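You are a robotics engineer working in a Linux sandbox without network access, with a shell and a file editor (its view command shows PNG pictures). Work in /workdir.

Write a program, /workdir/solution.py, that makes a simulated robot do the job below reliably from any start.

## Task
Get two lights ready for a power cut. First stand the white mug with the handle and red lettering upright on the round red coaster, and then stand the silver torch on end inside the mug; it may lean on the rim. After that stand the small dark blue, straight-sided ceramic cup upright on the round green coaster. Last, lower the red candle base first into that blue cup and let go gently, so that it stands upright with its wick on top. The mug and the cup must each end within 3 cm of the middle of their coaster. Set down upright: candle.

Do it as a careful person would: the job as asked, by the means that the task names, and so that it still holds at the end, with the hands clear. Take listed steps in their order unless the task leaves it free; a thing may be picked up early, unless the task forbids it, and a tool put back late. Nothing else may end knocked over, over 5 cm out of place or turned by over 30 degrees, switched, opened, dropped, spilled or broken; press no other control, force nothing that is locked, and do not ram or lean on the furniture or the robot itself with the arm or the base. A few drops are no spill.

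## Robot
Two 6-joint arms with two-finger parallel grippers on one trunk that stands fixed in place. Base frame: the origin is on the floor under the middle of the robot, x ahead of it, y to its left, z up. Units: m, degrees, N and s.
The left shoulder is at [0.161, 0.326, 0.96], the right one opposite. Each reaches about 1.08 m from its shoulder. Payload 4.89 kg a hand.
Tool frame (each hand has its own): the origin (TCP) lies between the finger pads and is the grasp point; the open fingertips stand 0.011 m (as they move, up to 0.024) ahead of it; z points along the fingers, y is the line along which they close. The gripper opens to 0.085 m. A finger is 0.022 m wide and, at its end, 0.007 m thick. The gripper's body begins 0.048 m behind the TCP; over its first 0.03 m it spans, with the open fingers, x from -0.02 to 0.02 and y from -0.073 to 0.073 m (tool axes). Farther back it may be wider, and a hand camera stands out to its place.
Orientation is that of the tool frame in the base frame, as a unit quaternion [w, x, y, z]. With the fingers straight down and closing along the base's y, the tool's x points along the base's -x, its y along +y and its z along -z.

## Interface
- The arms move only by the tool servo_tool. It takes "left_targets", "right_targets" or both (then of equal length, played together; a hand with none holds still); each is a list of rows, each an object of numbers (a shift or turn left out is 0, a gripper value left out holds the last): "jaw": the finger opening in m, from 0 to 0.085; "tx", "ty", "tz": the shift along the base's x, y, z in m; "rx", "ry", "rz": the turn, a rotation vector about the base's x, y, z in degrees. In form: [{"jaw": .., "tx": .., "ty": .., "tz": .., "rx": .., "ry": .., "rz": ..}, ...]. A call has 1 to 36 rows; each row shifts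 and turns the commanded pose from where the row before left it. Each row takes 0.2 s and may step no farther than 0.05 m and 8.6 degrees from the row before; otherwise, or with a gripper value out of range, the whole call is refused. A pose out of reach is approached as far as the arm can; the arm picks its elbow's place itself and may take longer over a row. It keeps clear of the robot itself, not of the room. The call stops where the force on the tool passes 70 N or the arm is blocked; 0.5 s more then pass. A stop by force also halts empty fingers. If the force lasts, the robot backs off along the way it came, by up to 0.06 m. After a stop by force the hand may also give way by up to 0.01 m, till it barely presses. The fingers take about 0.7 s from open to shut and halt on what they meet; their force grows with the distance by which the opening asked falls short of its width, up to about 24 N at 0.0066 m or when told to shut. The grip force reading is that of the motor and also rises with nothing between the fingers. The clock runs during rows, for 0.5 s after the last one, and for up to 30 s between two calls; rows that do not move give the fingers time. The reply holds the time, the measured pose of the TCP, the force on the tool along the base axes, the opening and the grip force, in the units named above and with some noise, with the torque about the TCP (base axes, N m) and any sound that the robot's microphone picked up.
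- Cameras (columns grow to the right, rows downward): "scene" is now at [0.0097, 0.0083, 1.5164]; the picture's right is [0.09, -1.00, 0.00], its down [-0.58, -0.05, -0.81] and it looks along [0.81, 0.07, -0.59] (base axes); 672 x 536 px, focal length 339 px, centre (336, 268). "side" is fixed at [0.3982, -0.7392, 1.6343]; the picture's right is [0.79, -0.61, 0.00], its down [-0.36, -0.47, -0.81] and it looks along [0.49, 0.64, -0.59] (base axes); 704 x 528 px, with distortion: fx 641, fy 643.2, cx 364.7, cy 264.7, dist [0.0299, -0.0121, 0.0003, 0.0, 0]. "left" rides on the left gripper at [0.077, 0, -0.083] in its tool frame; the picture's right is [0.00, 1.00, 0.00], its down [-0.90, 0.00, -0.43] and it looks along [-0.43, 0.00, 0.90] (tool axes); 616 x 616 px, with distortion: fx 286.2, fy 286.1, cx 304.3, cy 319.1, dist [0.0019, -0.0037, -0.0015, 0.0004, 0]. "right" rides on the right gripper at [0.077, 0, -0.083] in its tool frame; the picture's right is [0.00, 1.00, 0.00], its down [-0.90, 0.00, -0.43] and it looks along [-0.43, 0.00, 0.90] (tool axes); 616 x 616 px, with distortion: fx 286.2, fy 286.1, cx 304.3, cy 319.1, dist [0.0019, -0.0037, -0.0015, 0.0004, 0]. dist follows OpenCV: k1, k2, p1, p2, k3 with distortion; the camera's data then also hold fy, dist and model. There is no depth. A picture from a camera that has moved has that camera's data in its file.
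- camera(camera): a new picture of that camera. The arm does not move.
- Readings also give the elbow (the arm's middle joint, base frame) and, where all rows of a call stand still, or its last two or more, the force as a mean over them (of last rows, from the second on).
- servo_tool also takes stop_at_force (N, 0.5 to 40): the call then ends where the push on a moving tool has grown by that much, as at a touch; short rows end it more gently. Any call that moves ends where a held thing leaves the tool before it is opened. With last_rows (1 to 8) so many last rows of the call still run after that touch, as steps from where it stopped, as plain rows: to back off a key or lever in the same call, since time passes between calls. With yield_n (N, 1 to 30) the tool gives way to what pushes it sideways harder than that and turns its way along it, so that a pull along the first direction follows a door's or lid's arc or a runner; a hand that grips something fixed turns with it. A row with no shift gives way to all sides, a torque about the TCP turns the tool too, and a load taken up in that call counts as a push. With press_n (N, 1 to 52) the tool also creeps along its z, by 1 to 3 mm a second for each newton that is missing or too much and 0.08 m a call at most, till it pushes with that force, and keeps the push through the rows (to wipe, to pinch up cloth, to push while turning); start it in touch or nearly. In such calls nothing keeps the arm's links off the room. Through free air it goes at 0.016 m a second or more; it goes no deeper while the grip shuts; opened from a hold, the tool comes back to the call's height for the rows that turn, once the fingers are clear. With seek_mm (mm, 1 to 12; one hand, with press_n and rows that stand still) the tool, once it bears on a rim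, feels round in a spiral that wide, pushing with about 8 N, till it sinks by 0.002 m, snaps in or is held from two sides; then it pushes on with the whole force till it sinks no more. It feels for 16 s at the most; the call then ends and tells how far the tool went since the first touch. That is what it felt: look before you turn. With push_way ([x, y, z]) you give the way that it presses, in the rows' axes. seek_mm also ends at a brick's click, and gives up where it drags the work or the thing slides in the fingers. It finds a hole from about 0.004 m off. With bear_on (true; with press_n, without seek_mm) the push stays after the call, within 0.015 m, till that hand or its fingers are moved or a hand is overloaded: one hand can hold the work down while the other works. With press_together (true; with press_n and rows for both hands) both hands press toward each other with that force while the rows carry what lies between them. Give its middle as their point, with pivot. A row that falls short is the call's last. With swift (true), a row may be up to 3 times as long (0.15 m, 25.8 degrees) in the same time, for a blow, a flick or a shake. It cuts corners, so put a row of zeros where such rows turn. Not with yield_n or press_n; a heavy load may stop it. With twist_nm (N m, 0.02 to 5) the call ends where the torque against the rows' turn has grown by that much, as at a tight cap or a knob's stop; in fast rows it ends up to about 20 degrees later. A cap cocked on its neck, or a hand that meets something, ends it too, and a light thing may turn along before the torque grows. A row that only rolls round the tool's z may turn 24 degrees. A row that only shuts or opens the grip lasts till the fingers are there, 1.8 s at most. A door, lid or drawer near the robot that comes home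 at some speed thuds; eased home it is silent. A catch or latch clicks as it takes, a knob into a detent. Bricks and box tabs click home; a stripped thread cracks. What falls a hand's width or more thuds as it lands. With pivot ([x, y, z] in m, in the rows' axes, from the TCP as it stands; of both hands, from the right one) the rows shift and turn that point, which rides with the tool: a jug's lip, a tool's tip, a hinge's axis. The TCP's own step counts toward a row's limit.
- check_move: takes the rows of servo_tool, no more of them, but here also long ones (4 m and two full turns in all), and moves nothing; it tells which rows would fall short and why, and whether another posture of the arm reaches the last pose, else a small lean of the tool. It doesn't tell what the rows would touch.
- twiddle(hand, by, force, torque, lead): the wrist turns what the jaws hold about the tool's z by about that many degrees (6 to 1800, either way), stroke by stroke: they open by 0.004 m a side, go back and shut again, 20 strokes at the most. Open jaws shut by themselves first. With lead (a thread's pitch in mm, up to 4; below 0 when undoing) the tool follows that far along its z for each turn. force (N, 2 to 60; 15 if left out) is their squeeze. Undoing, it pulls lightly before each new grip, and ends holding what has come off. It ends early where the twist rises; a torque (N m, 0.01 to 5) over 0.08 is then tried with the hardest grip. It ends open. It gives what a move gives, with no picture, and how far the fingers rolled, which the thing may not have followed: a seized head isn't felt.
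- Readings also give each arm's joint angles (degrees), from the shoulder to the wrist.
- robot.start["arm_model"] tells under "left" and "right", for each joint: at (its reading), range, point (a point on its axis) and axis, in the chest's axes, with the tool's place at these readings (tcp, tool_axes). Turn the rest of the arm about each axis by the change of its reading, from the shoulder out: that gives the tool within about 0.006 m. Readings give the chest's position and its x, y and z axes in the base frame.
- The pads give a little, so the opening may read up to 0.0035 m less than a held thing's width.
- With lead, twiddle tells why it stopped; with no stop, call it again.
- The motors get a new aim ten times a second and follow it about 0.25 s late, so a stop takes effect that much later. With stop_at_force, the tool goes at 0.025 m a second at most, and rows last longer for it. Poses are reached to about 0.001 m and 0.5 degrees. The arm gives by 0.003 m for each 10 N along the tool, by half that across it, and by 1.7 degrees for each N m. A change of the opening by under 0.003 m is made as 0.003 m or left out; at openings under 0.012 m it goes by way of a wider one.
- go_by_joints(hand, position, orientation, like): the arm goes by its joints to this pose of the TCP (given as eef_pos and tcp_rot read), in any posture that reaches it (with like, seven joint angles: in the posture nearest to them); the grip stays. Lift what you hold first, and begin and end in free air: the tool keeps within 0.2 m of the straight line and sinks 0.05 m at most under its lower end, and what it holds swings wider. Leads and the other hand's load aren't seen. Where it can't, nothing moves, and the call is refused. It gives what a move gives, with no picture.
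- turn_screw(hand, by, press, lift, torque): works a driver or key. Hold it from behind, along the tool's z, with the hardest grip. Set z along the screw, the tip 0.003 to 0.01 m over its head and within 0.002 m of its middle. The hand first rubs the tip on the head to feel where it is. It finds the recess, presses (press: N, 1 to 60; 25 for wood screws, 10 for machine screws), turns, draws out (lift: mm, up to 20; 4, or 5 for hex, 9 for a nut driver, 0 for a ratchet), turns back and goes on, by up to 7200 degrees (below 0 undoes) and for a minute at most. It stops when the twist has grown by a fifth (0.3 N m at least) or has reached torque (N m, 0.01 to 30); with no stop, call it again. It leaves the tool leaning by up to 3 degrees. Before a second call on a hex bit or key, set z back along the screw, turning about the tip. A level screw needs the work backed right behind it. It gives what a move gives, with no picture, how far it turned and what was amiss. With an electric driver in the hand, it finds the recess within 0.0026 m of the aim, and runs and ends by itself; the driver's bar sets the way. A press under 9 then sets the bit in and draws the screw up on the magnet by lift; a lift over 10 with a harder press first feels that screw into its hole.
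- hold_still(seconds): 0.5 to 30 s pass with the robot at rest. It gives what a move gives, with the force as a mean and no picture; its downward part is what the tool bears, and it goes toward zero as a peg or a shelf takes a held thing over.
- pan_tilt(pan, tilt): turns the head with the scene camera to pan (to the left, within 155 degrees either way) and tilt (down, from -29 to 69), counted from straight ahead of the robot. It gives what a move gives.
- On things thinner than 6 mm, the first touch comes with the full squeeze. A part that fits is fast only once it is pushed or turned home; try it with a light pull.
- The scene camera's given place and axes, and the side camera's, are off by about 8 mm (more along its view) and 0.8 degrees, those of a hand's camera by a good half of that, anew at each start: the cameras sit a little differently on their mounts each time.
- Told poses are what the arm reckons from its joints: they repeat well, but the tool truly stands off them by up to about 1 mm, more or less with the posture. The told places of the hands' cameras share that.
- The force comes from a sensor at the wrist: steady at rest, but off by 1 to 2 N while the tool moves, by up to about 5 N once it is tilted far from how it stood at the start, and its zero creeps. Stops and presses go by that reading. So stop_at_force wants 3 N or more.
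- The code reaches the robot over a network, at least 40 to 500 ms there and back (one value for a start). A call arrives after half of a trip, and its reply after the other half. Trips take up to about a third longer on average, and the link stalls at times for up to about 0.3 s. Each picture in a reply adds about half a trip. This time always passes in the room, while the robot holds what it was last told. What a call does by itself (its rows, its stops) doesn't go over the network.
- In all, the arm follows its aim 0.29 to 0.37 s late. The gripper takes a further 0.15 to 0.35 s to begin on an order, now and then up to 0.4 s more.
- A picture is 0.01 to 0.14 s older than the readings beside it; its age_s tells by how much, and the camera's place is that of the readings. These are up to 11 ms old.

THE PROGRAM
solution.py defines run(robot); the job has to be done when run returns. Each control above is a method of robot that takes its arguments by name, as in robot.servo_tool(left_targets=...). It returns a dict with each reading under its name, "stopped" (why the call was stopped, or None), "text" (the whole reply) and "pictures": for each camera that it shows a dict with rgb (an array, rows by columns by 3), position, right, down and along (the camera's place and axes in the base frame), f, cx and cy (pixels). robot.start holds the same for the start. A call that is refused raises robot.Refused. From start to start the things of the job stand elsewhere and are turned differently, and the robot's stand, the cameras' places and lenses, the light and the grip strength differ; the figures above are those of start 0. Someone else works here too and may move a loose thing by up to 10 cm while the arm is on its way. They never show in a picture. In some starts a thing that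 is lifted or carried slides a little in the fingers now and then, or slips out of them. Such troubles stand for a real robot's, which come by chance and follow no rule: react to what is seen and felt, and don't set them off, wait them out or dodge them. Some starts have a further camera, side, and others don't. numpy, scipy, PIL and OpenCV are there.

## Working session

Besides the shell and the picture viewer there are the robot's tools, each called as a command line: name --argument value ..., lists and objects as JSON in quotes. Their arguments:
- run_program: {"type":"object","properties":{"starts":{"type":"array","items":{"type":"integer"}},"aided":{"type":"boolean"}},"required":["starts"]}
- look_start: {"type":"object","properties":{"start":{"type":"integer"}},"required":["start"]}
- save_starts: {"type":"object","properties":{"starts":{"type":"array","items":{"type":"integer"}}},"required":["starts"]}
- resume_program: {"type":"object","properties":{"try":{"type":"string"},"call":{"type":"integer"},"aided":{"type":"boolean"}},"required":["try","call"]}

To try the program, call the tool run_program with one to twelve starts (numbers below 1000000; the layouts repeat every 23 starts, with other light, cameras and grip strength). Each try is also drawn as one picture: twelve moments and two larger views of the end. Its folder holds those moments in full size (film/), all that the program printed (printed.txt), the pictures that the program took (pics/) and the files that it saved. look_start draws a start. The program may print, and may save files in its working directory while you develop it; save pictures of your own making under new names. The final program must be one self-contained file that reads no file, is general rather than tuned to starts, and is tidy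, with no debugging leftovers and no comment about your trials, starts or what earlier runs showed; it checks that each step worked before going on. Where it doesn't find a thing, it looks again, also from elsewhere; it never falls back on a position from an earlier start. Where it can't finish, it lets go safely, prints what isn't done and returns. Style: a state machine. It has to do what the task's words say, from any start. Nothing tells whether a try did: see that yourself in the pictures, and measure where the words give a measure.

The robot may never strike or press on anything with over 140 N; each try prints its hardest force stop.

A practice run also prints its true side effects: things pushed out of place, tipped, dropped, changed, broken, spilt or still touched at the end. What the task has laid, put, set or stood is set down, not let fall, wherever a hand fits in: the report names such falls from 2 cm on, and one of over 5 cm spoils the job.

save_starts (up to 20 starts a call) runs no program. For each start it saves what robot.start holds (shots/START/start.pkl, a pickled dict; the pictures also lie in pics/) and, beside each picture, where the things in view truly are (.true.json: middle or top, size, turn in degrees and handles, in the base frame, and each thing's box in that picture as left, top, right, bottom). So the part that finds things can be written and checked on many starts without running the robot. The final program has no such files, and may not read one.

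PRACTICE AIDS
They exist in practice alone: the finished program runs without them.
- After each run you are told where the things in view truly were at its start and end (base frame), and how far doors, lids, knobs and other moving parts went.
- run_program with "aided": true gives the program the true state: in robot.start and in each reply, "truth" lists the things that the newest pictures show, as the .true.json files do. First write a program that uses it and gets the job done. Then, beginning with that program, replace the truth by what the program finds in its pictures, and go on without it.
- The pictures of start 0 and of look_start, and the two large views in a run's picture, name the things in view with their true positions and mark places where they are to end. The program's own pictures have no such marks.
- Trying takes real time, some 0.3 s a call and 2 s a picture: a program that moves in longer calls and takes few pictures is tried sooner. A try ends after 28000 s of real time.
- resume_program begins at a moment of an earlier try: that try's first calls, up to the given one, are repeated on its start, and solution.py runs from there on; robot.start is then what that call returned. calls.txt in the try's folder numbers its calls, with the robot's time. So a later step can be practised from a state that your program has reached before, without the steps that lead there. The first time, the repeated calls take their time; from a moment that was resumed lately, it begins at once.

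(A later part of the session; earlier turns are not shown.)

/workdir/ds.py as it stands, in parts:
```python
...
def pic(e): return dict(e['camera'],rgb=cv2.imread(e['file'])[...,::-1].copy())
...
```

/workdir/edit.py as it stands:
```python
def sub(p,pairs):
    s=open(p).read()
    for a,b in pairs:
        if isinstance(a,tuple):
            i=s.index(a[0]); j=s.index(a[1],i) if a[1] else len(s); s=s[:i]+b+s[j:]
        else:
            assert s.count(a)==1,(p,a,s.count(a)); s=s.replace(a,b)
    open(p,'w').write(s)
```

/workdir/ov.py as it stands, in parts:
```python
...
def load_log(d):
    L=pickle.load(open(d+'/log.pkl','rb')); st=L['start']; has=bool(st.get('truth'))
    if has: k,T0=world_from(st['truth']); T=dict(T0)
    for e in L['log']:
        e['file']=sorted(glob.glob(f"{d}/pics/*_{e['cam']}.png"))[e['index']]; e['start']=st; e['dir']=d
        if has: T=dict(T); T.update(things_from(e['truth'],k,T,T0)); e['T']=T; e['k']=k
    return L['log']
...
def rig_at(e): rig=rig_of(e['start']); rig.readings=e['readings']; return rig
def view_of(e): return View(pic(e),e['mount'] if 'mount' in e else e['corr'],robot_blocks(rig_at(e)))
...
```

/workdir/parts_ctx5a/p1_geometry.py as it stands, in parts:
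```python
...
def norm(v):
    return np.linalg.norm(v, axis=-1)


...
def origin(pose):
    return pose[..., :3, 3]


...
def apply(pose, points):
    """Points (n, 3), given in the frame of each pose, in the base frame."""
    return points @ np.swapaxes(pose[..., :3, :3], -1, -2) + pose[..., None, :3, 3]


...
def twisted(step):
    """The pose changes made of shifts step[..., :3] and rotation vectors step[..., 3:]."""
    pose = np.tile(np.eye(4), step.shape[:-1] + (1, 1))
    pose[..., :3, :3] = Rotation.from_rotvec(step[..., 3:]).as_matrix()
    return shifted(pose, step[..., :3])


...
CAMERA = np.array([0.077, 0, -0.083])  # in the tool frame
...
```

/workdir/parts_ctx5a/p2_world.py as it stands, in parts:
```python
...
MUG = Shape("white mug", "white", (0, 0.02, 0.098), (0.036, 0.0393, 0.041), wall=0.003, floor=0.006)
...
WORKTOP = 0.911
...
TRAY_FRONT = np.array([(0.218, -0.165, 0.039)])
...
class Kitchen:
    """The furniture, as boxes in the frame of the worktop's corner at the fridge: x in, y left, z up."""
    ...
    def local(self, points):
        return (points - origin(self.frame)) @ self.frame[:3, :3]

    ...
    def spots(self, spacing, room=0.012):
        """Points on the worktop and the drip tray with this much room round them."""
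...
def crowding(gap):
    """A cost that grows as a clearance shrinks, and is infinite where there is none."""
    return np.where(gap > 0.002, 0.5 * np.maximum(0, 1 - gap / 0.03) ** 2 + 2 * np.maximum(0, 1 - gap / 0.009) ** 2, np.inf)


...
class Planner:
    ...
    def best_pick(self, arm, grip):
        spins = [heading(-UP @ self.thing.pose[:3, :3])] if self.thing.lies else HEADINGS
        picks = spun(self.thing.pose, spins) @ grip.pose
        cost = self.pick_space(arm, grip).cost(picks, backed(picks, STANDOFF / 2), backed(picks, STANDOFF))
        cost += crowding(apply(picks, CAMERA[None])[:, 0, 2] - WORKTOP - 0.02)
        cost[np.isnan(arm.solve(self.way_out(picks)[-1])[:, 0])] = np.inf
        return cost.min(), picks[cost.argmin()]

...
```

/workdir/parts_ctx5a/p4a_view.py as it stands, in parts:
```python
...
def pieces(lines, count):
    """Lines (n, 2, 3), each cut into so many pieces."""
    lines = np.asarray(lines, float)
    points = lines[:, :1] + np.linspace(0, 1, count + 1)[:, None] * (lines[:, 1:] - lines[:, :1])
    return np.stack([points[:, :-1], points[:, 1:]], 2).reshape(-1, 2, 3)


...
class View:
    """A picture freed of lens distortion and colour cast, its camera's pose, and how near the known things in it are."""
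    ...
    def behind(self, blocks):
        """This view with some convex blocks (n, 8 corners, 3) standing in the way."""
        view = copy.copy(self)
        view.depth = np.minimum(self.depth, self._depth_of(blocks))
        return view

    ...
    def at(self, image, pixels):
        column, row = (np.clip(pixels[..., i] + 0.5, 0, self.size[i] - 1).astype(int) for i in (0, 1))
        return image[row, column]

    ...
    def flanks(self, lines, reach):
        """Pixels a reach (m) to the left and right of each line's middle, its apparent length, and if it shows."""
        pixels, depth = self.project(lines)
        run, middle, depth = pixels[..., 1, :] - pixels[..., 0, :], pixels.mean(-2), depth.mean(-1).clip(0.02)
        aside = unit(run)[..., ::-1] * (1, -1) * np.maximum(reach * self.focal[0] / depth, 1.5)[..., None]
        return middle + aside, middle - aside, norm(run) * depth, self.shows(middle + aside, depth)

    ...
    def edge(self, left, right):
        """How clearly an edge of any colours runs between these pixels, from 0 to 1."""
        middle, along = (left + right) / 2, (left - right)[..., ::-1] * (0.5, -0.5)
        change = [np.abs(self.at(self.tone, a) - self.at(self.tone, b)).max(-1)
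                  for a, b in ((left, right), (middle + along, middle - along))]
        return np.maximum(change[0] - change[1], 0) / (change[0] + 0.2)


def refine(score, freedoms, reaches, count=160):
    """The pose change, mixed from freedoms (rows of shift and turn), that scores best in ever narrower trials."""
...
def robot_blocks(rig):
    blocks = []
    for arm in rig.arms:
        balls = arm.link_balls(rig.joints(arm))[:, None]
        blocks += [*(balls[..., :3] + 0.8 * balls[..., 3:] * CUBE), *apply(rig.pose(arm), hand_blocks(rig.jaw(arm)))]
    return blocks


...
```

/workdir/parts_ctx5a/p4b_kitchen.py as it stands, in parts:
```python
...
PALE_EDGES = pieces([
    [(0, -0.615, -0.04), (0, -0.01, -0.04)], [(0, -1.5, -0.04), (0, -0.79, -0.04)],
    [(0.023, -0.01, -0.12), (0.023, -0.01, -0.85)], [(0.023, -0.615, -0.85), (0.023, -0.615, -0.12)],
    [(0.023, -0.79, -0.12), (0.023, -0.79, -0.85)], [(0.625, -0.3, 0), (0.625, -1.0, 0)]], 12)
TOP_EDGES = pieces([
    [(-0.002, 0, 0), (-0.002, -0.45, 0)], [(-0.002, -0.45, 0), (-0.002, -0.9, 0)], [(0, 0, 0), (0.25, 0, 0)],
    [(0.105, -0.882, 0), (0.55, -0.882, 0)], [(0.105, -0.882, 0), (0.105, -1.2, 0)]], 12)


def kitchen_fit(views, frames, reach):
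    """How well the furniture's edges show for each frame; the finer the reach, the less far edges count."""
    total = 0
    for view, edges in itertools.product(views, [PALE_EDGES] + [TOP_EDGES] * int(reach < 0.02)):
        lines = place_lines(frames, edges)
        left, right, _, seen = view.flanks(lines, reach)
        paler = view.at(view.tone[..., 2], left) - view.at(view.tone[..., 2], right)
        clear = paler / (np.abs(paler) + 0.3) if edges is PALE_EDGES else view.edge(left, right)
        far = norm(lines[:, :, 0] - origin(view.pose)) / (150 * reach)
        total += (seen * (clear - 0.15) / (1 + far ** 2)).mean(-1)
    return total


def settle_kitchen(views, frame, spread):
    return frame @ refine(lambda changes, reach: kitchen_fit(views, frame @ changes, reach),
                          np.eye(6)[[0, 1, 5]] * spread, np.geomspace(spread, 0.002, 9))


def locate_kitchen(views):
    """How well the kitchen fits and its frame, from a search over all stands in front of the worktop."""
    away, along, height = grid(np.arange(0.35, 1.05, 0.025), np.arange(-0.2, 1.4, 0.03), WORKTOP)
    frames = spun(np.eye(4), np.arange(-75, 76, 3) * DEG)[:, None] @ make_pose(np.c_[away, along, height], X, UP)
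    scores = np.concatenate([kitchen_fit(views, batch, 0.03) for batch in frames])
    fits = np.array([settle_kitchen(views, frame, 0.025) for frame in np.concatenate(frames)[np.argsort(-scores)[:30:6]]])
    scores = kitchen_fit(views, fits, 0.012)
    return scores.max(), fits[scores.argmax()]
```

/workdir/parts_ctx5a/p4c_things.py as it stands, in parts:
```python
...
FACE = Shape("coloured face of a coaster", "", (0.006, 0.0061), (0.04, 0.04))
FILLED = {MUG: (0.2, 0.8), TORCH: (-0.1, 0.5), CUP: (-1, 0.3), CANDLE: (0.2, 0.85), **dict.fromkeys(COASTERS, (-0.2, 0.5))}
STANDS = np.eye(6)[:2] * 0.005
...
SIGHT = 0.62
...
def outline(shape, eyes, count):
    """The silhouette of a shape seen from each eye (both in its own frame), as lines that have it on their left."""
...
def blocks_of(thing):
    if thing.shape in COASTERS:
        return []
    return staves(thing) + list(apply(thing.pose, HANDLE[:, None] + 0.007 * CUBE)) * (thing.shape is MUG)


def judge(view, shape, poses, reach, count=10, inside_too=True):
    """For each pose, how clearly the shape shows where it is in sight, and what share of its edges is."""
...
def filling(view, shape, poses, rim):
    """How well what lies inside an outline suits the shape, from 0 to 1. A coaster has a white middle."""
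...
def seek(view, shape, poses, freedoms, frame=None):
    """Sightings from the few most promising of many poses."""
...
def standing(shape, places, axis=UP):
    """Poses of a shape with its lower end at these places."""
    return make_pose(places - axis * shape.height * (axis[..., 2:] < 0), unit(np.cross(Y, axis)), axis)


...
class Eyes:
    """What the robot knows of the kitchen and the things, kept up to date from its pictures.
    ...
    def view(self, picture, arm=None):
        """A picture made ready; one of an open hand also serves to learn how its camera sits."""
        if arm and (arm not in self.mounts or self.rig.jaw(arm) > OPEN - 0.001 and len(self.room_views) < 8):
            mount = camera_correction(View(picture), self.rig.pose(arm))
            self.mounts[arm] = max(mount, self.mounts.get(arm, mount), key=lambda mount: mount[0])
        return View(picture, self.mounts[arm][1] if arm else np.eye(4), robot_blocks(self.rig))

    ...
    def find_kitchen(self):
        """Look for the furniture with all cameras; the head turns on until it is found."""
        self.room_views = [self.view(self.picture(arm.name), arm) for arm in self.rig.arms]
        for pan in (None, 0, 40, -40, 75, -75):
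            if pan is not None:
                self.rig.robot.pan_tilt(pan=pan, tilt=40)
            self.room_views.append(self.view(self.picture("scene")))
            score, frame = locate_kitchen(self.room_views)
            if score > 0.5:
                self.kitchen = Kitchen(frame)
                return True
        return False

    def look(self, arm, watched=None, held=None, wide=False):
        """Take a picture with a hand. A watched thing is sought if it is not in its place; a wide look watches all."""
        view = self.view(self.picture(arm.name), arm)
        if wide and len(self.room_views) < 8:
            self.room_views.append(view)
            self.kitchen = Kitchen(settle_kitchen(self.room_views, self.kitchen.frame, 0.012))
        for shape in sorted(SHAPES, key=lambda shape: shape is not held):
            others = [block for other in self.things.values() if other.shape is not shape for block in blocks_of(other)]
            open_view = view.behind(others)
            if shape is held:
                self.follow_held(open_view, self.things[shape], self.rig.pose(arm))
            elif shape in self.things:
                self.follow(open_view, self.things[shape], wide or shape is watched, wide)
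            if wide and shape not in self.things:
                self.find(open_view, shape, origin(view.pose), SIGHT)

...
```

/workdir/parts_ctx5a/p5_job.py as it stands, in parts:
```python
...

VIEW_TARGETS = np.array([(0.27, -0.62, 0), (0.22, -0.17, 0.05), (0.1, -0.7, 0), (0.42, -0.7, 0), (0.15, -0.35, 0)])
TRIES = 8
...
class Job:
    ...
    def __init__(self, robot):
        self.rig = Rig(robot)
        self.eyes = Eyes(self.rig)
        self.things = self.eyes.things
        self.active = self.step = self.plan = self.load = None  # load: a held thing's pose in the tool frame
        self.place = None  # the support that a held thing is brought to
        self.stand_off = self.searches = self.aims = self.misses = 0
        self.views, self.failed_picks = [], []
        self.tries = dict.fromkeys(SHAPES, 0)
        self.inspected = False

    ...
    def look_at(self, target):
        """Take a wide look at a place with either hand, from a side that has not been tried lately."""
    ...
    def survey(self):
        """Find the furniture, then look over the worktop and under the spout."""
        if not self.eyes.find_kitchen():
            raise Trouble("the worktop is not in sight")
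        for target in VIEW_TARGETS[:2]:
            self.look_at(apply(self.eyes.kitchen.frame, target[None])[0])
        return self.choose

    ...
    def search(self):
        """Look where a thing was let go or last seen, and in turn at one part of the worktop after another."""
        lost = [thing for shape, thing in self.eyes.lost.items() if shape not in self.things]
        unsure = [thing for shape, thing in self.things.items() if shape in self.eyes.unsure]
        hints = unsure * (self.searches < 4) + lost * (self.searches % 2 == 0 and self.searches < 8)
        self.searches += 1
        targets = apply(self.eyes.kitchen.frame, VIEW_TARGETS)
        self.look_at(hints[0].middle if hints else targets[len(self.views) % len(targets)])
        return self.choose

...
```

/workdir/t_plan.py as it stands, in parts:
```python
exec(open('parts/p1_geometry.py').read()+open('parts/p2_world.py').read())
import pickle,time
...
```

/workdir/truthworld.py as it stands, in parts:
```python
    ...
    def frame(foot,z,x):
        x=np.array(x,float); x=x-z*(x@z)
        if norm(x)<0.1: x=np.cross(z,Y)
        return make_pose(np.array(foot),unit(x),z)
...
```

View /workdir/view/a.png

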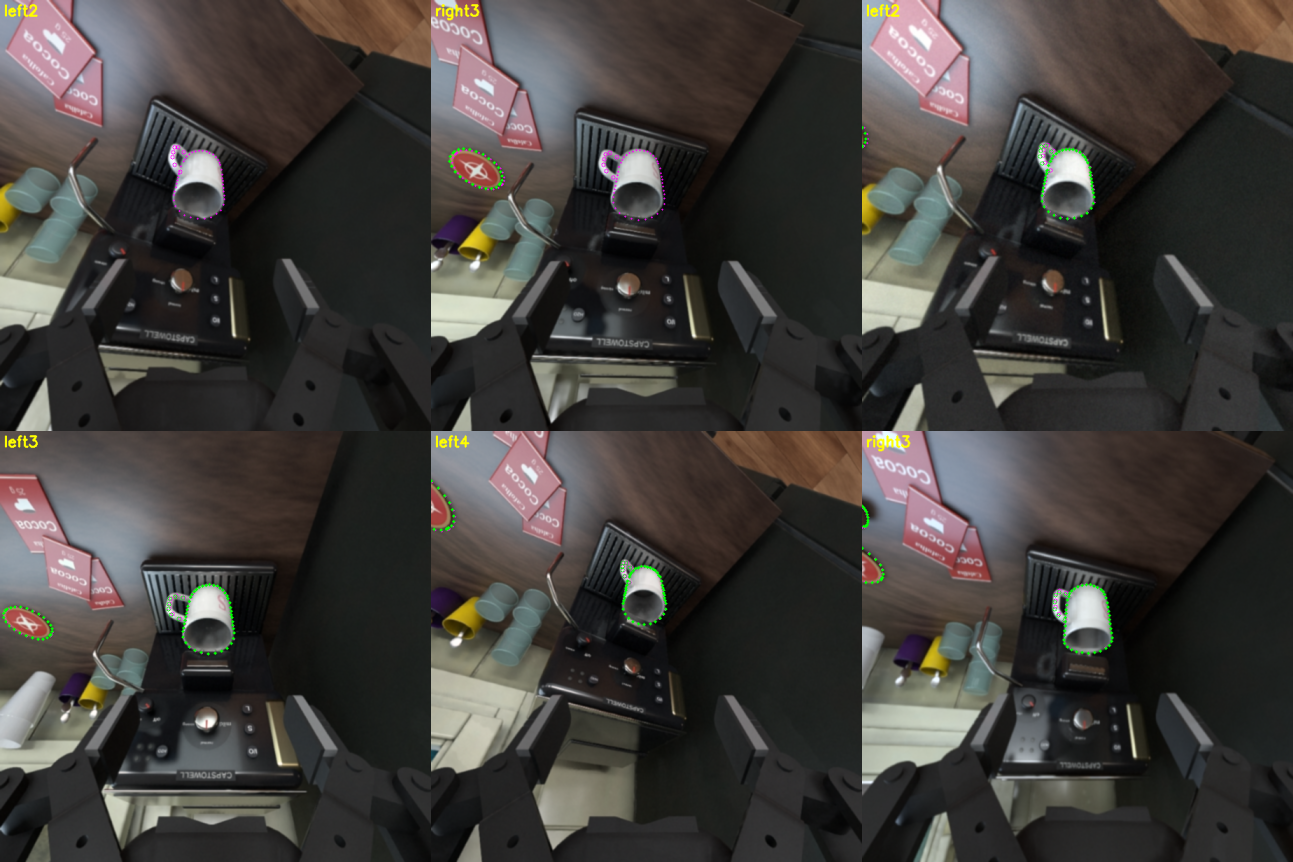

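```bash
cd /workdir && cat > t_k2.py <<'EOF'
exec(open('ov.py').read().split("if __name__")[0])
from multiprocessing import Pool
def views_of(d):
    L=load_log(d); mounts={}
    for e in L:
        if 'mount' in e: mounts.setdefault(e['cam'],e['mount'])
    V=[]
    for e in L:
        if 'after' in e and not e['wide']: break
        V.append(View(pic(e),e.get('mount',mounts.get(e['cam'],np.eye(4))),robot_blocks(rig_at(e))))
    return L,V[:8]
def one(d):
    L,V=views_of(d); k=L[0]['k']; P=np.array([[0.24,-0.17,0],[0.3,-0.8,0]]); out=[]
    err=lambda f:np.round((apply(f,P)-apply(k.frame,P))@k.frame[:3,:3]*1000)[0,:2].astype(int).tolist()
    f=locate_kitchen(V[:3])[1]; out.append(err(f))
    for n in (4,5,len(V)): f=settle_kitchen(V[:n],f,0.012); out.append(err(f))
    ys=np.arange(-24,25,4); F=k.frame@twisted(np.outer(ys*.001,np.eye(6)[1]))
    return d[9:],out,[(100*kitchen_fit(V[:5],F,r)).round().astype(int).tolist() for r in (0.004,)]
if __name__=='__main__':
    with Pool(2) as p:
        for r in p.map(one,sorted(glob.glob('runs/01[12]_*'))): print(*r)
EOF
time python t_k2.py
```

```text
start40 [[-4, 0], [-5, 2], [-4, 0], [-4, 1]] [[29, 25, 20, 14, 19, 43, 49, 42, 32, 33, 31, 25, 22]]
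start41 [[-5, 7], [-4, 7], [-5, 6], [-5, 7]] [[26, 32, 26, 24, 25, 32, 39, 44, 43, 36, 31, 32, 33]]
start42 [[0, 3], [0, 4], [0, 2], [0, 4]] [[57, 56, 56, 53, 61, 74, 76, 78, 67, 64, 62, 58, 53]]
start43 [[-2, -3], [-2, -3], [-1, -3], [-2, -1]] [[45, 40, 36, 38, 51, 56, 58, 49, 46, 47, 48, 45, 41]]
start44 [[-1, -1], [-1, 0], [2, -1], [2, 0]] [[43, 38, 34, 37, 50, 55, 57, 46, 38, 42, 41, 37, 31]]
start45 [[0, 9], [0, 8], [0, 7], [-1, 8]] [[44, 48, 47, 44, 43, 43, 49, 52, 60, 55, 44, 40, 39]]
start46 [[2, 2], [2, 3], [-1, 2], [1, 3]] [[49, 40, 37, 40, 48, 63, 70, 70, 54, 47, 44, 42, 38]]
start47 [[3, 6], [1, 8], [0, 5], [1, 9]] [[30, 30, 27, 27, 25, 30, 44, 49, 48, 41, 36, 35, 35]]
start48 [[0, -3], [0, -2], [0, -2], [1, -2]] [[43, 42, 41, 42, 56, 70, 68, 55, 50, 52, 53, 50, 46]]
start49 [[1, 4], [-1, 4], [1, 3], [1, 3]] [[57, 58, 53, 49, 46, 60, 69, 77, 64, 59, 54, 53, 51]]
start50 [[1, -3], [1, -2], [1, -3], [2, -2]] [[44, 38, 37, 41, 49, 63, 66, 50, 43, 45, 41, 40, 36]]
start51 [[-1, 5], [-1, 5], [-2, 0], [0, 4]] [[37, 38, 35, 33, 44, 55, 63, 63, 62, 52, 40, 34, 32]]
start52 [[-2, 1], [-2, 2], [-2, 1], [-2, 0]] [[17, 9, 5, 5, 14, 29, 39, 33, 27, 22, 14, 9, 6]]
start53 [[0, 1], [-1, 2], [0, 2], [0, 2]] [[40, 40, 41, 43, 50, 63, 68, 67, 51, 44, 42, 37, 33]]
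start54 [[-6, 7], [-4, 7], [-2, 7], [-2, 7]] [[29, 34, 31, 33, 40, 46, 46, 45, 49, 42, 31, 26, 27]]
start55 [[-13, 9], [-3, 5], [-3, 5], [-3, 6]] [[35, 37, 33, 28, 33, 41, 46, 45, 44, 41, 39, 36, 34]]
start56 [[3, -1], [2, -1], [2, -1], [3, 1]] [[41, 38, 37, 38, 42, 52, 58, 52, 40, 35, 34, 39, 36]]
start57 [[-3, 6], [-5, 5], [-5, 5], [-4, -1]] [[38, 37, 37, 35, 39, 52, 57, 59, 56, 47, 41, 42, 40]]
start58 [[-5, -17], [-5, -20], [-3, -20], [-3, -19]] [[40, 46, 42, 33, 28, 39, 42, 49, 44, 37, 32, 29, 27]]
start59 [[3, 6], [3, 7], [0, 7], [-3, 9]] [[26, 31, 35, 37, 33, 39, 46, 57, 59, 54, 44, 37, 36]]
start60 [[-4, 3], [-3, 1], [-4, -2], [-3, 0]] [[32, 33, 30, 33, 45, 56, 60, 56, 48, 38, 30, 29, 27]]
start61 [[1, 6], [2, 6], [1, 4], [2, 4]] [[32, 36, 35, 34, 31, 35, 44, 50, 44, 31, 26, 25, 26]]
start62 [[-6, 2], [-5, 2], [-5, 0], [-1, 3]] [[29, 22, 18, 18, 35, 41, 49, 43, 40, 36, 34, 32, 28]]
start64 [[-2, 3], [-1, 2], [-1, 0], [-1, 1]] [[39, 36, 34, 35, 47, 59, 66, 60, 51, 47, 42, 41, 38]]
real	2m27.604s
user	4m28.267s
sys	0m7.292s
```

```bash
cd /workdir && cat > t_k3.py <<'EOF'
exec(open('t_k2.py').read().split("def one(d)")[0])
ys=np.arange(-0.32,0.03,0.002); zs=np.arange(-0.004,0.05,0.002); xs=np.arange(0.15,0.34,0.002)
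def one(d):
    L,V=views_of(d); k=L[0]['k']; out=[]
    for v in V[3:]:
        if norm(origin(v.pose)-apply(k.frame,TRAY_FRONT)[0])>0.5: continue
        y,z=np.meshgrid(ys,zs); A=np.zeros(y.shape+(2,3)); A[...,1]=y[...,None]; A[...,2]=z[...,None]; A[...,0]=(0.185,0.3)
        y2,x2=np.meshgrid(ys,xs); B=np.zeros(y2.shape+(2,3)); B[...,1]=y2[...,None]; B[...,0]=x2[...,None]; B[...,2]=(0.215,0.31)
        r=[]
        for M in (A,B):
            l,rr,_,seen=v.flanks(apply(k.frame,pieces(M.reshape(-1,2,3),10)),0.002); s=v.at(v.tone[...,1],l)-v.at(v.tone[...,1],rr)
            r.append(np.stack([(seen*v.edge(l,rr)).reshape(-1,10).mean(1),(seen*s/(abs(s)+.2)).reshape(-1,10).mean(1)]).reshape((2,)+M.shape[:2]))
        out.append(np.concatenate(r,1))
    return out
if __name__=='__main__':
    with Pool(2) as p: R=np.array(sum(p.map(one,sorted(glob.glob('runs/01[12]_*'))),[]))
    M=R.mean(0); print(R.shape)
    im=np.hstack([M[0]*500,128+M[1]*250]).clip(0,255).astype(np.uint8); cv2.imwrite('view/a.png',cv2.resize(im,None,fx=4,fy=4,interpolation=0))
    from scipy.ndimage import maximum_filter
    for name,S,rows in (('z',M[:,:len(zs)],zs),('x',M[:,len(zs):],xs)):
        for i,j in np.argwhere((S[0]==maximum_filter(S[0],9))&(S[0]>0.2)): print(name,'%.3f y %.3f edge %.2f signed %.2f'%(rows[i],ys[j],S[0,i,j],S[1,i,j]))
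EOF
time python t_k3.py
```

```text
(36, 2, 124, 175)
z -0.004 y -0.250 edge 0.36 signed -0.13
z 0.002 y -0.004 edge 0.43 signed -0.37
z 0.012 y -0.206 edge 0.25 signed 0.08
z 0.014 y -0.116 edge 0.21 signed -0.17
z 0.028 y -0.288 edge 0.49 signed 0.39
z 0.034 y -0.052 edge 0.34 signed 0.18
z 0.040 y -0.084 edge 0.28 signed -0.38
z 0.042 y -0.278 edge 0.49 signed -0.51
z 0.042 y -0.264 edge 0.49 signed -0.47
z 0.042 y -0.126 edge 0.25 signed -0.34
z 0.042 y -0.112 edge 0.25 signed -0.36
z 0.044 y -0.098 edge 0.25 signed -0.24
x 0.154 y -0.272 edge 0.21 signed -0.07
x 0.210 y -0.122 edge 0.21 signed 0.01
x 0.220 y -0.116 edge 0.21 signed -0.06
x 0.290 y -0.056 edge 0.37 signed -0.43
x 0.300 y -0.080 edge 0.54 signed 0.61
x 0.306 y -0.292 edge 0.29 signed -0.34
x 0.338 y -0.028 edge 0.28 signed -0.17
real	0m12.389s
user	0m21.453s
sys	0m2.017s
```

View /workdir/view/a.png

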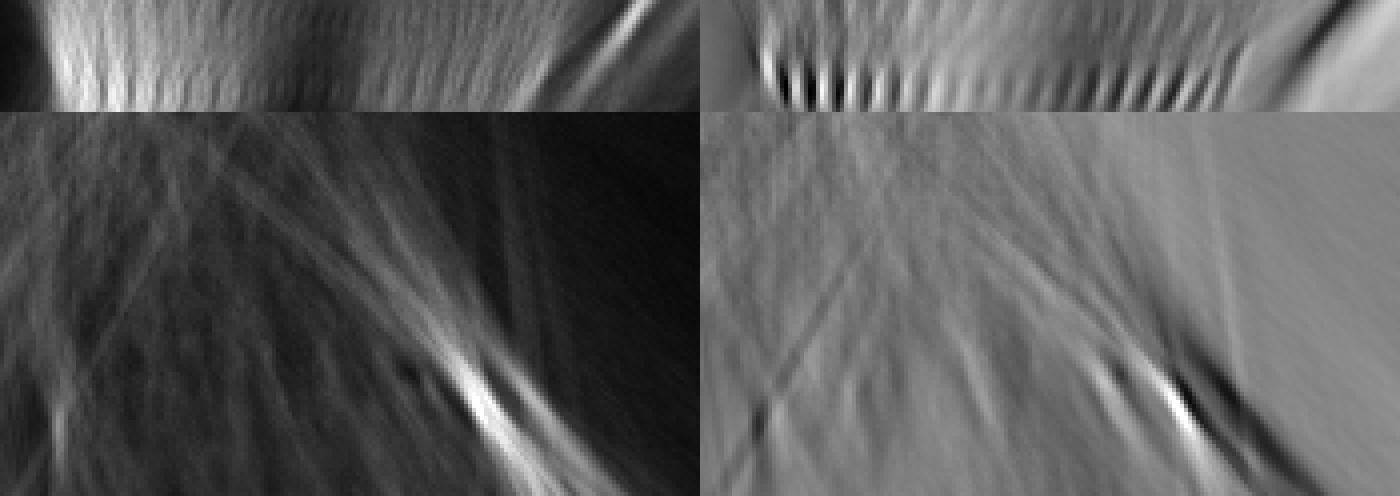

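```bash
cd /workdir && python - <<'EOF'
exec(open('edit.py').read())
sub('parts/p4b_kitchen.py',[(" [(0, 0, 0), (0.25, 0, 0)],\n","\n"),
('''

def kitchen_fit(''','''MACHINE_EDGES = pieces([
    [(0.3, -0.08, 0.215), (0.3, -0.08, 0.31)], [(0.29, -0.056, 0.31), (0.29, -0.056, 0.215)],
    [(0.3, -0.005, 0), (0, -0.005, 0)]], 12)


def kitchen_fit('''),
("[TOP_EDGES] * int(reach < 0.02)","[TOP_EDGES, MACHINE_EDGES] * int(reach < 0.02)"),
("clear = paler / (np.abs(paler) + 0.3) if edges is PALE_EDGES else view.edge(left, right)","clear = view.edge(left, right) if edges is TOP_EDGES else paler / (np.abs(paler) + 0.3)"),
(("def settle_kitchen","def locate_kitchen"),'''def settle_kitchen(views, frames, spread):
    """The best of the fits that start from these frames."""
    def settled(frame):
        return frame @ refine(lambda changes, reach: kitchen_fit(views, frame @ changes, reach),
                              np.eye(6)[[0, 1, 5]] * spread, np.geomspace(spread, 0.002, 9))

    fits = np.array([settled(frame) for frame in frames])
    return fits[kitchen_fit(views, fits, spread / 2).argmax()]


'''),
(("    fits = np.array([settle_kitchen(",None),'''    frame = settle_kitchen(views, np.concatenate(frames)[np.argsort(-scores)[:30:6]], 0.025)
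    return kitchen_fit(views, frame[None], 0.012)[0], frame
''')])
sub('parts/p4c_things.py',[("            self.kitchen = Kitchen(settle_kitchen(self.room_views, self.kitchen.frame, 0.012))\n",
"            frames = self.kitchen.frame @ twisted(np.outer((0, -0.02, 0.02), np.eye(6)[1]))\n            self.kitchen = Kitchen(settle_kitchen(self.room_views, frames, 0.009))\n")])
sub('t_k2.py',[("f=settle_kitchen(V[:n],f,0.012)","f=settle_kitchen(V[:n],f@twisted(np.outer((0,-.02,.02),np.eye(6)[1])),0.009)"),("f=locate_kitchen(V[:3])[1]; out.append(err(f))","sc,f=locate_kitchen(V[:3]); out+=[round(sc,2),err(f)]"),("for n in (4,5,len(V))","for n in (4,5)")])
EOF
time python t_k2.py
```

```text
start40 [np.float64(1.14), [-5, 3], [-5, 4], [-3, 0]] [[20, 28, 17, 10, 10, 47, 58, 27, 18, 23, 8, 0, 4]]
start41 [np.float64(1.45), [-3, 4], [-3, 4], [-1, 4]] [[18, 38, 28, 10, 24, 40, 71, 80, 36, -2, -8, 13, 10]]
start42 [np.float64(2.2), [-1, 2], [0, 3], [1, 2]] [[78, 60, 48, 54, 62, 96, 114, 113, 56, 30, 28, 31, 22]]
start43 [np.float64(1.63), [-1, 16], [0, 16], [0, -1]] [[52, 47, 33, 37, 58, 88, 93, 38, 16, 33, 33, 20, 2]]
start44 [np.float64(1.76), [-1, 0], [-1, 0], [2, 0]] [[46, 42, 28, 39, 56, 88, 97, 42, 11, 5, 17, 9, -3]]
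start45 [np.float64(1.72), [2, 5], [0, 8], [0, 3]] [[16, 54, 50, 45, 49, 50, 83, 86, 43, 24, 23, 10, 0]]
start46 [np.float64(2.05), [4, -5], [4, -5], [4, 2]] [[58, 44, 29, 51, 65, 86, 93, 59, 33, 24, 22, 13, -2]]
start47 [np.float64(1.5), [-9, 5], [0, 7], [2, 5]] [[36, 29, 23, 18, 26, 34, 71, 84, 47, 17, 7, 8, 4]]
start48 [np.float64(2.31), [-6, 1], [-7, 1], [1, 0]] [[41, 40, 32, 47, 54, 92, 104, 83, 27, 19, 14, 4, -5]]
start49 [np.float64(1.78), [-2, 4], [0, 5], [2, 2]] [[65, 62, 49, 50, 50, 84, 95, 68, 53, 44, 33, 24, 13]]
start50 [np.float64(1.7), [1, -18], [0, 2], [1, 0]] [[51, 54, 43, 40, 23, 61, 82, 44, 24, 28, 23, 20, 16]]
start51 [np.float64(1.88), [1, 2], [0, 2], [1, 2]] [[51, 46, 28, 17, 46, 70, 107, 100, 37, -3, 5, 0, -11]]
start52 [np.float64(1.04), [-2, -1], [-2, 0], [-2, -1]] [[-6, 10, 4, 2, 7, 37, 48, 23, -10, -7, -15, -13, -17]]
start53 [np.float64(1.4), [0, 4], [-1, 2], [1, 2]] [[58, 50, 38, 40, 51, 76, 91, 82, 37, 10, 10, 3, -10]]
start54 [np.float64(1.71), [-2, 0], [-1, 0], [0, 0]] [[34, 39, 21, 29, 42, 77, 90, 78, 16, -3, -4, -10, -15]]
start55 [np.float64(1.34), [-20, 13], [-20, 13], [0, 1]] [[24, 43, 39, 30, 32, 62, 74, 65, 24, 8, 10, 9, 9]]
start56 [np.float64(1.68), [3, 6], [3, -1], [2, 0]] [[66, 38, 22, 28, 59, 78, 82, 35, 23, 25, 24, 21, 7]]
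start57 [np.float64(1.89), [-3, 2], [-4, 4], [1, 2]] [[30, 44, 36, 35, 28, 63, 74, 51, 35, 34, 26, 23, 20]]
start58 [np.float64(1.93), [-6, -15], [-5, -18], [-10, -8]] [[42, 44, 49, 41, 34, 48, 66, 71, 24, -5, 3, -6, -19]]
start59 [np.float64(1.84), [4, 3], [4, 4], [1, 8]] [[12, 30, 44, 42, 24, 46, 56, 79, 83, 52, 27, 0, 10]]
start60 [np.float64(1.95), [-2, 3], [-3, 2], [0, 0]] [[38, 37, 21, 25, 39, 88, 106, 89, 8, -9, -4, -8, -12]]
start61 [np.float64(1.92), [1, 5], [2, 5], [5, 5]] [[7, 41, 39, 26, 24, 49, 77, 88, 32, 5, 3, -8, -14]]
start62 [np.float64(1.68), [0, -3], [-1, 2], [3, 0]] [[35, 21, 15, 19, 38, 76, 78, 28, 0, 4, -10, -28, -44]]
start64 [np.float64(2.02), [-2, 0], [-2, 1], [-1, -1]] [[42, 35, 25, 33, 63, 93, 103, 60, 30, 10, 12, 3, -3]]
real	2m46.525s
user	5m15.994s
sys	0m7.418s
```

```bash
cd /workdir && sed -i 's/if score > 0.5:/if score > 0.65:/' parts/p4c_things.py && cat > t_fp2.py <<'EOF'
exec(open('ov.py').read().split("if __name__")[0])
from multiprocessing import Pool
FILLED[MUG]=(0.15,0.55)
def share(v,sh,P):
    old=FILLED[sh]; FILLED[sh]=(0,1); eyes=apply(np.linalg.inv(P),origin(v.pose)[None]); s=filling(v,sh,P[None],outline(sh,eyes,10)[:,:,0])[0]; FILLED[sh]=old; return s
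def one(d):
    L=load_log(d); out=[]
    for e in L:
        if not e.get('wide'): continue
        v=view_of(e); E=Eyes(rig_at(e)); E.kitchen=e['k']; sp=e['k'].spots(0.011); sp=sp[norm(sp-origin(v.pose))<SIGHT]; t=e['T'][MUG]
        v=v.behind([b for o in e['T'].values() if o.shape not in (MUG,) and e['state']=='inspect' for b in blocks_of(o)])
        for far in (0,1):
            s2=sp[(norm(sp-t.foot)>0.1)==far]
            S=[s for s in seek(v,MUG,standing(MUG,s2),STANDS) if s.in_sight>0.45] if len(s2) else []
            for s in S:
                P=s.thing.pose; out.append((d[9:]+e['cam']+str(e['index']),norm(s.thing.foot-t.foot)<0.012,judge(v,MUG,P[None],0.002,inside_too=False)[0][0],share(v,MUG,P)))
    return out
if __name__=='__main__':
    with Pool(2) as p: R=sum(p.map(one,sorted(glob.glob('runs/01[12]_*'))),[])
    T=np.array([r[2:] for r in R if r[1]]); F=[r for r in R if not r[1]]
    print(len(T),'true sil',np.percentile(T[:,0],[0,5,25,50]),'share',np.percentile(T[:,1],[0,5,25,50]))
    for lo,hi in ((.2,.8),(.2,.7),(.2,.6),(.1,.5)):
        f=lambda r:r[0]*np.interp(r[1],(lo,hi),(0,1))
        print((lo,hi),'true',np.percentile([f(r) for r in T],[0,5,25]),'false',[(r[0],round(f(r[2:]),2)) for r in sorted(F,key=lambda r:-f(r[2:]))[:3]])
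EOF
time python t_fp2.py
```

```text
122 true sil [0.47 0.74 0.82 0.89] share [0.53 0.64 0.69 0.75]
(0.2, 0.8) true [0.47 0.54 0.69] false [('start48right21', np.float64(0.85)), ('start48right21', np.float64(0.82)), ('start41right24', np.float64(0.81))]
(0.2, 0.7) true [0.47 0.65 0.78] false [('start48right21', np.float64(0.85)), ('start48right21', np.float64(0.82)), ('start41right24', np.float64(0.81))]
(0.2, 0.6) true [0.47 0.73 0.82] false [('start48right21', np.float64(0.85)), ('start48right21', np.float64(0.82)), ('start41right24', np.float64(0.81))]
(0.1, 0.5) true [0.47 0.74 0.82] false [('start48right21', np.float64(0.85)), ('start48right21', np.float64(0.82)), ('start41right24', np.float64(0.81))]
real	0m39.381s
user	1m14.487s
sys	0m1.007s
```

```bash
cd /workdir && python - <<'EOF'
exec(open('edit.py').read())
sub('t_fp2.py',[("judge(v,MUG,P[None],0.002,inside_too=False)[0][0],share(v,MUG,P)))","judge(v,MUG,P[None],0.002,inside_too=False)[0][0],share(v,MUG,P),e['k'].local(s.thing.foot).round(2).tolist(),int(1000*norm(s.thing.foot-t.foot))))"),("T=np.array([r[2:] for","T=np.array([r[2:4] for"),
(("    for lo,hi in",None),"    for r in sorted(F,key=lambda r:-r[2]*np.interp(r[3],(.2,.6),(0,1)))[:22]: print(r[0],'%.2f %.2f'%r[2:4],*r[4:])\n")])
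EOF
python t_fp2.py
```

```text
122 true sil [0.47 0.74 0.82 0.89] share [0.53 0.64 0.69 0.75]
start48right21 0.85 0.87 [0.32, -0.56, 0.0] 14
start48right21 0.82 0.86 [0.32, -0.56, 0.0] 15
start41right24 0.81 0.95 [0.25, -0.63, 0.0] 13
start48right36 0.81 0.80 [0.32, -0.57, 0.0] 13
start41right24 0.79 0.95 [0.25, -0.63, 0.0] 13
start41right24 0.78 0.94 [0.25, -0.62, 0.0] 15
start48right12 0.74 0.79 [0.31, -0.56, 0.0] 12
start48right21 0.67 0.89 [0.32, -0.57, 0.0] 12
start40left33 0.58 0.70 [0.18, -0.82, 0.0] 236
start48right32 0.63 0.57 [0.43, -0.54, 0.0] 131
start48right32 0.60 0.58 [0.44, -0.54, 0.0] 134
start48right33 0.57 0.91 [0.3, -0.58, 0.0] 13
start45right3 0.56 0.94 [0.22, -0.17, 0.04] 16
start43right3 0.55 0.74 [0.17, -0.2, 0.04] 74
start58right3 0.55 0.92 [0.23, -0.18, 0.04] 15
start60left4 0.55 0.93 [0.23, -0.18, 0.04] 18
start45right3 0.54 0.78 [0.26, -0.5, 0.0] 328
start57left6 0.54 0.95 [0.23, -0.18, 0.04] 18
start64right3 0.54 0.88 [0.23, -0.18, 0.04] 16
start58right3 0.53 0.67 [0.43, -0.42, 0.0] 317
start45right3 0.53 0.74 [0.17, -0.2, 0.04] 76
start55right3 0.51 0.74 [0.17, -0.2, 0.04] 76
```

```bash
cd /workdir && python - <<'EOF'
exec(open('edit.py').read())
sub('parts/p4c_things.py',[("FILLED = {MUG: (0.2, 0.8)","FILLED = {MUG: (0.2, 0.65)")])
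sub('parts/p2_world.py',[("crowding(apply(picks, CAMERA[None])[:, 0, 2] - WORKTOP - 0.02)","crowding((apply(picks, CAMERA[None])[:, 0, 2] - WORKTOP - 0.02) / 3)")])
sub('parts/p5_job.py',[("[(0.27, -0.62, 0),","[(0.22, -0.64, 0),"),("        self.views, self.failed_picks = [], []\n","        self.views, self.failed_picks, self.sweep = [], [], None\n"),
("        for target in VIEW_TARGETS[:2]:\n            self.look_at(apply(self.eyes.kitchen.frame, target[None])[0])\n","        self.sweep = itertools.cycle(apply(self.eyes.kitchen.frame, VIEW_TARGETS))\n        for target in itertools.islice(self.sweep, 2):\n            self.look_at(target)\n"),
("        targets = apply(self.eyes.kitchen.frame, VIEW_TARGETS)\n        self.look_at(hints[0].middle if hints else targets[len(self.views) % len(targets)])\n","        self.look_at(hints[0].middle if hints else next(self.sweep))\n")])
EOF
cat t_dist.py; python t_dist.py runs/00[78]_* runs/01[01]_* | cut -c1-250; grep -h -i "left the\|leaves\|slip" runs/0*/log.txt | cut -c1-200 | head
```

```text
# true disturbances and touch heights
exec(open('ov.py').read().split("if __name__")[0])
for d in sys.argv[1:]:
    L=load_log(d); o=[]; th=[]
    for a,b in zip(L,L[1:]):
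        for sh in SHAPES:
            mv=b['T'][sh].middle-a['T'][sh].middle
            if sh.name not in (a['held'],b['held']) and norm(mv)>0.012 and not any(e['held']==sh.name for e in [] if 0):
                o.append('%s %s(%s>%s)'%(sh.name,np.round(mv*1000).astype(int).tolist(),a['state'],b['state']))
        if b['state']=='lower' and b['held']:
            sh=byname[b['held']]; t=Thing(sh,b['before'][sh.name]); th.append('%s %.0f/%.0f'%(sh.name.split()[-1],(t.low_end[2]-0.911)*1000,(b['T'][sh].low_end[2]-0.911)*1000))
    print(d[5:],o,' | ',', '.join(th))
007_start13 []  |  mug 5/5, torch 10/12, cup 5/5, candle 9/9
007_start28 []  |  mug 5/5, torch 21/14, torch 10/12, cup 5/5, candle 9/9
007_start3 ['candle [31, -87, 0](retreat>close_in)']  |  mug 5/5, torch 11/12, cup 5/5, candle 9/9
008_start17 []  |  mug 6/5, torch 11/12, cup 5/5, candle 9/9
008_start18 ['white mug [17, 50, 0](search>close_in)']  |  
008_start21 []  |  mug 5/5, torch 10/12, cup 6/5, candle 9/9
008_start24 ['blue cup [-63, -7, 0](close_in>close_in)']  |  mug 4/5, torch 11/12, cup 5/5, candle 9/9
008_start25 []  |  mug 5/5, torch 11/12, cup 6/6, candle 9/9
008_start27 ['torch [7, 68, 0](close_in>close_in)']  |  mug 5/5
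008_start29 []  |  mug 5/5, torch 11/13
008_start31 []  |  mug 5/5, torch 11/12, cup 5/5, candle 9/9
008_start34 []  |  mug 5/5, torch 14/12, cup 5/5, candle 9/9
008_start37 ['white mug [30, 3, 0](search>close_in)']  |  
008_start38 ['blue cup [-24, -47, 0](close_in>close_in)']  |  mug 5/5, torch 13/11, cup 5/5, candle 8/9
008_start39 []  |  mug 5/5, torch 11/12, cup 5/5, candle 9/9
010_start24 []  |  mug 6/5, torch 9/12, cup 5/5, candle 10/9, candle 14/12
010_start3 []  |  mug 8/6, torch 12/12, cup 7/7, candle 9/9
011_start40 []  |  mug 6/5, torch 92/104, torch 93/105, torch 93/105, torch 23/19, torch 19/17, cup 2/5, candle 50/50, candle 50/49, candle 48/49, candle 48/48, candle 1/1, candle 10/9
011_start41 []  |  mug 5/6
011_start42 []  |  mug 9/6, torch 14/12, cup 7/5, candle 12/9
011_start43 []  |  mug 7/6, torch 11/12, cup 5/5, candle 10/9
011_start44 ['torch [-40, 76, 0](close_in>close_in)']  |  mug 5/5, torch 15/12, cup 5/5, candle 11/11
011_start45 []  |  mug 6/6, torch 10/12, cup 2/5, candle 10/9
011_start46 []  |  mug 8/6, torch 13/12, cup 5/5, candle 11/9
011_start47 []  |  mug 8/5, torch 18/12, cup -1/9, candle 10/9
011_start48 []  |  mug 9/6, torch 11/14, cup 4/7, candle 10/9, candle 13/11
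011_start49 []  |  mug 6/6, torch 13/12, cup 6/5, candle 10/9
011_start50 []  |  mug 6/5, torch 12/12, cup 6/5, candle 11/9
011_start51 ['torch [58, 63, 0](close_in>close_in)']  |  mug 7/5, torch 23/18, torch 12/12, cup 7/5, candle 11/9
```

```bash
cd /workdir && ./build.sh final >/dev/null && awk 'length>120{print FILENAME":"FNR": "length}' parts/*.py | tr '\n' ' '; echo; awk 'length>120{print FNR": "$0}' parts/p1_geometry.py parts/p2_world.py parts/p4a_view.py parts/p4b_kitchen.py; python - <<'EOF'
import ast,re
src=open('/workdir/solution.py').read(); t=ast.parse(src)
names=[n.name for n in ast.walk(t) if isinstance(n,(ast.FunctionDef,ast.ClassDef))]+[x.id for n in t.body if isinstance(n,ast.Assign) for tg in n.targets for x in ast.walk(tg) if isinstance(x,ast.Name)]
print('unused',[n for n in set(names) if len(re.findall(r'\b'+n+r'\b',src))<2])
EOF
```

```text
parts/p2_world.py:167: 124 parts/p2_world.py:413: 121 parts/p2_world.py:432: 122 parts/p4a_view.py:20: 121 parts/p4a_view.py:122: 123 parts/p4c_things.py:6: 124 parts/p4c_things.py:73: 122 parts/p4c_things.py:75: 127 parts/p4c_things.py:84: 126 parts/p4c_things.py:168: 122 parts/p4c_things.py:182: 130 parts/p5_job.py:178: 129 parts/p5_job.py:195: 123 
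167:     return np.where(gap > 0.002, 0.5 * np.maximum(0, 1 - gap / 0.03) ** 2 + 2 * np.maximum(0, 1 - gap / 0.009) ** 2, np.inf)
413:             solid for other in self.others if other.shape not in COASTERS + (support.shape,) for solid in other.solids()]
432:             plans.append(Plan(grip.cost + cost + costs.min(), arm, grip, self.thing, support, pick, puts[costs.argmin()]))
20:     """A picture freed of lens distortion and colour cast, its camera's pose, and how near the known things in it are."""
122:     return np.array([[(x, side * y, z) for x in (-0.0115, 0.0115) for y, z in part] for part in parts for side in (-1, 1)])
unused []
```

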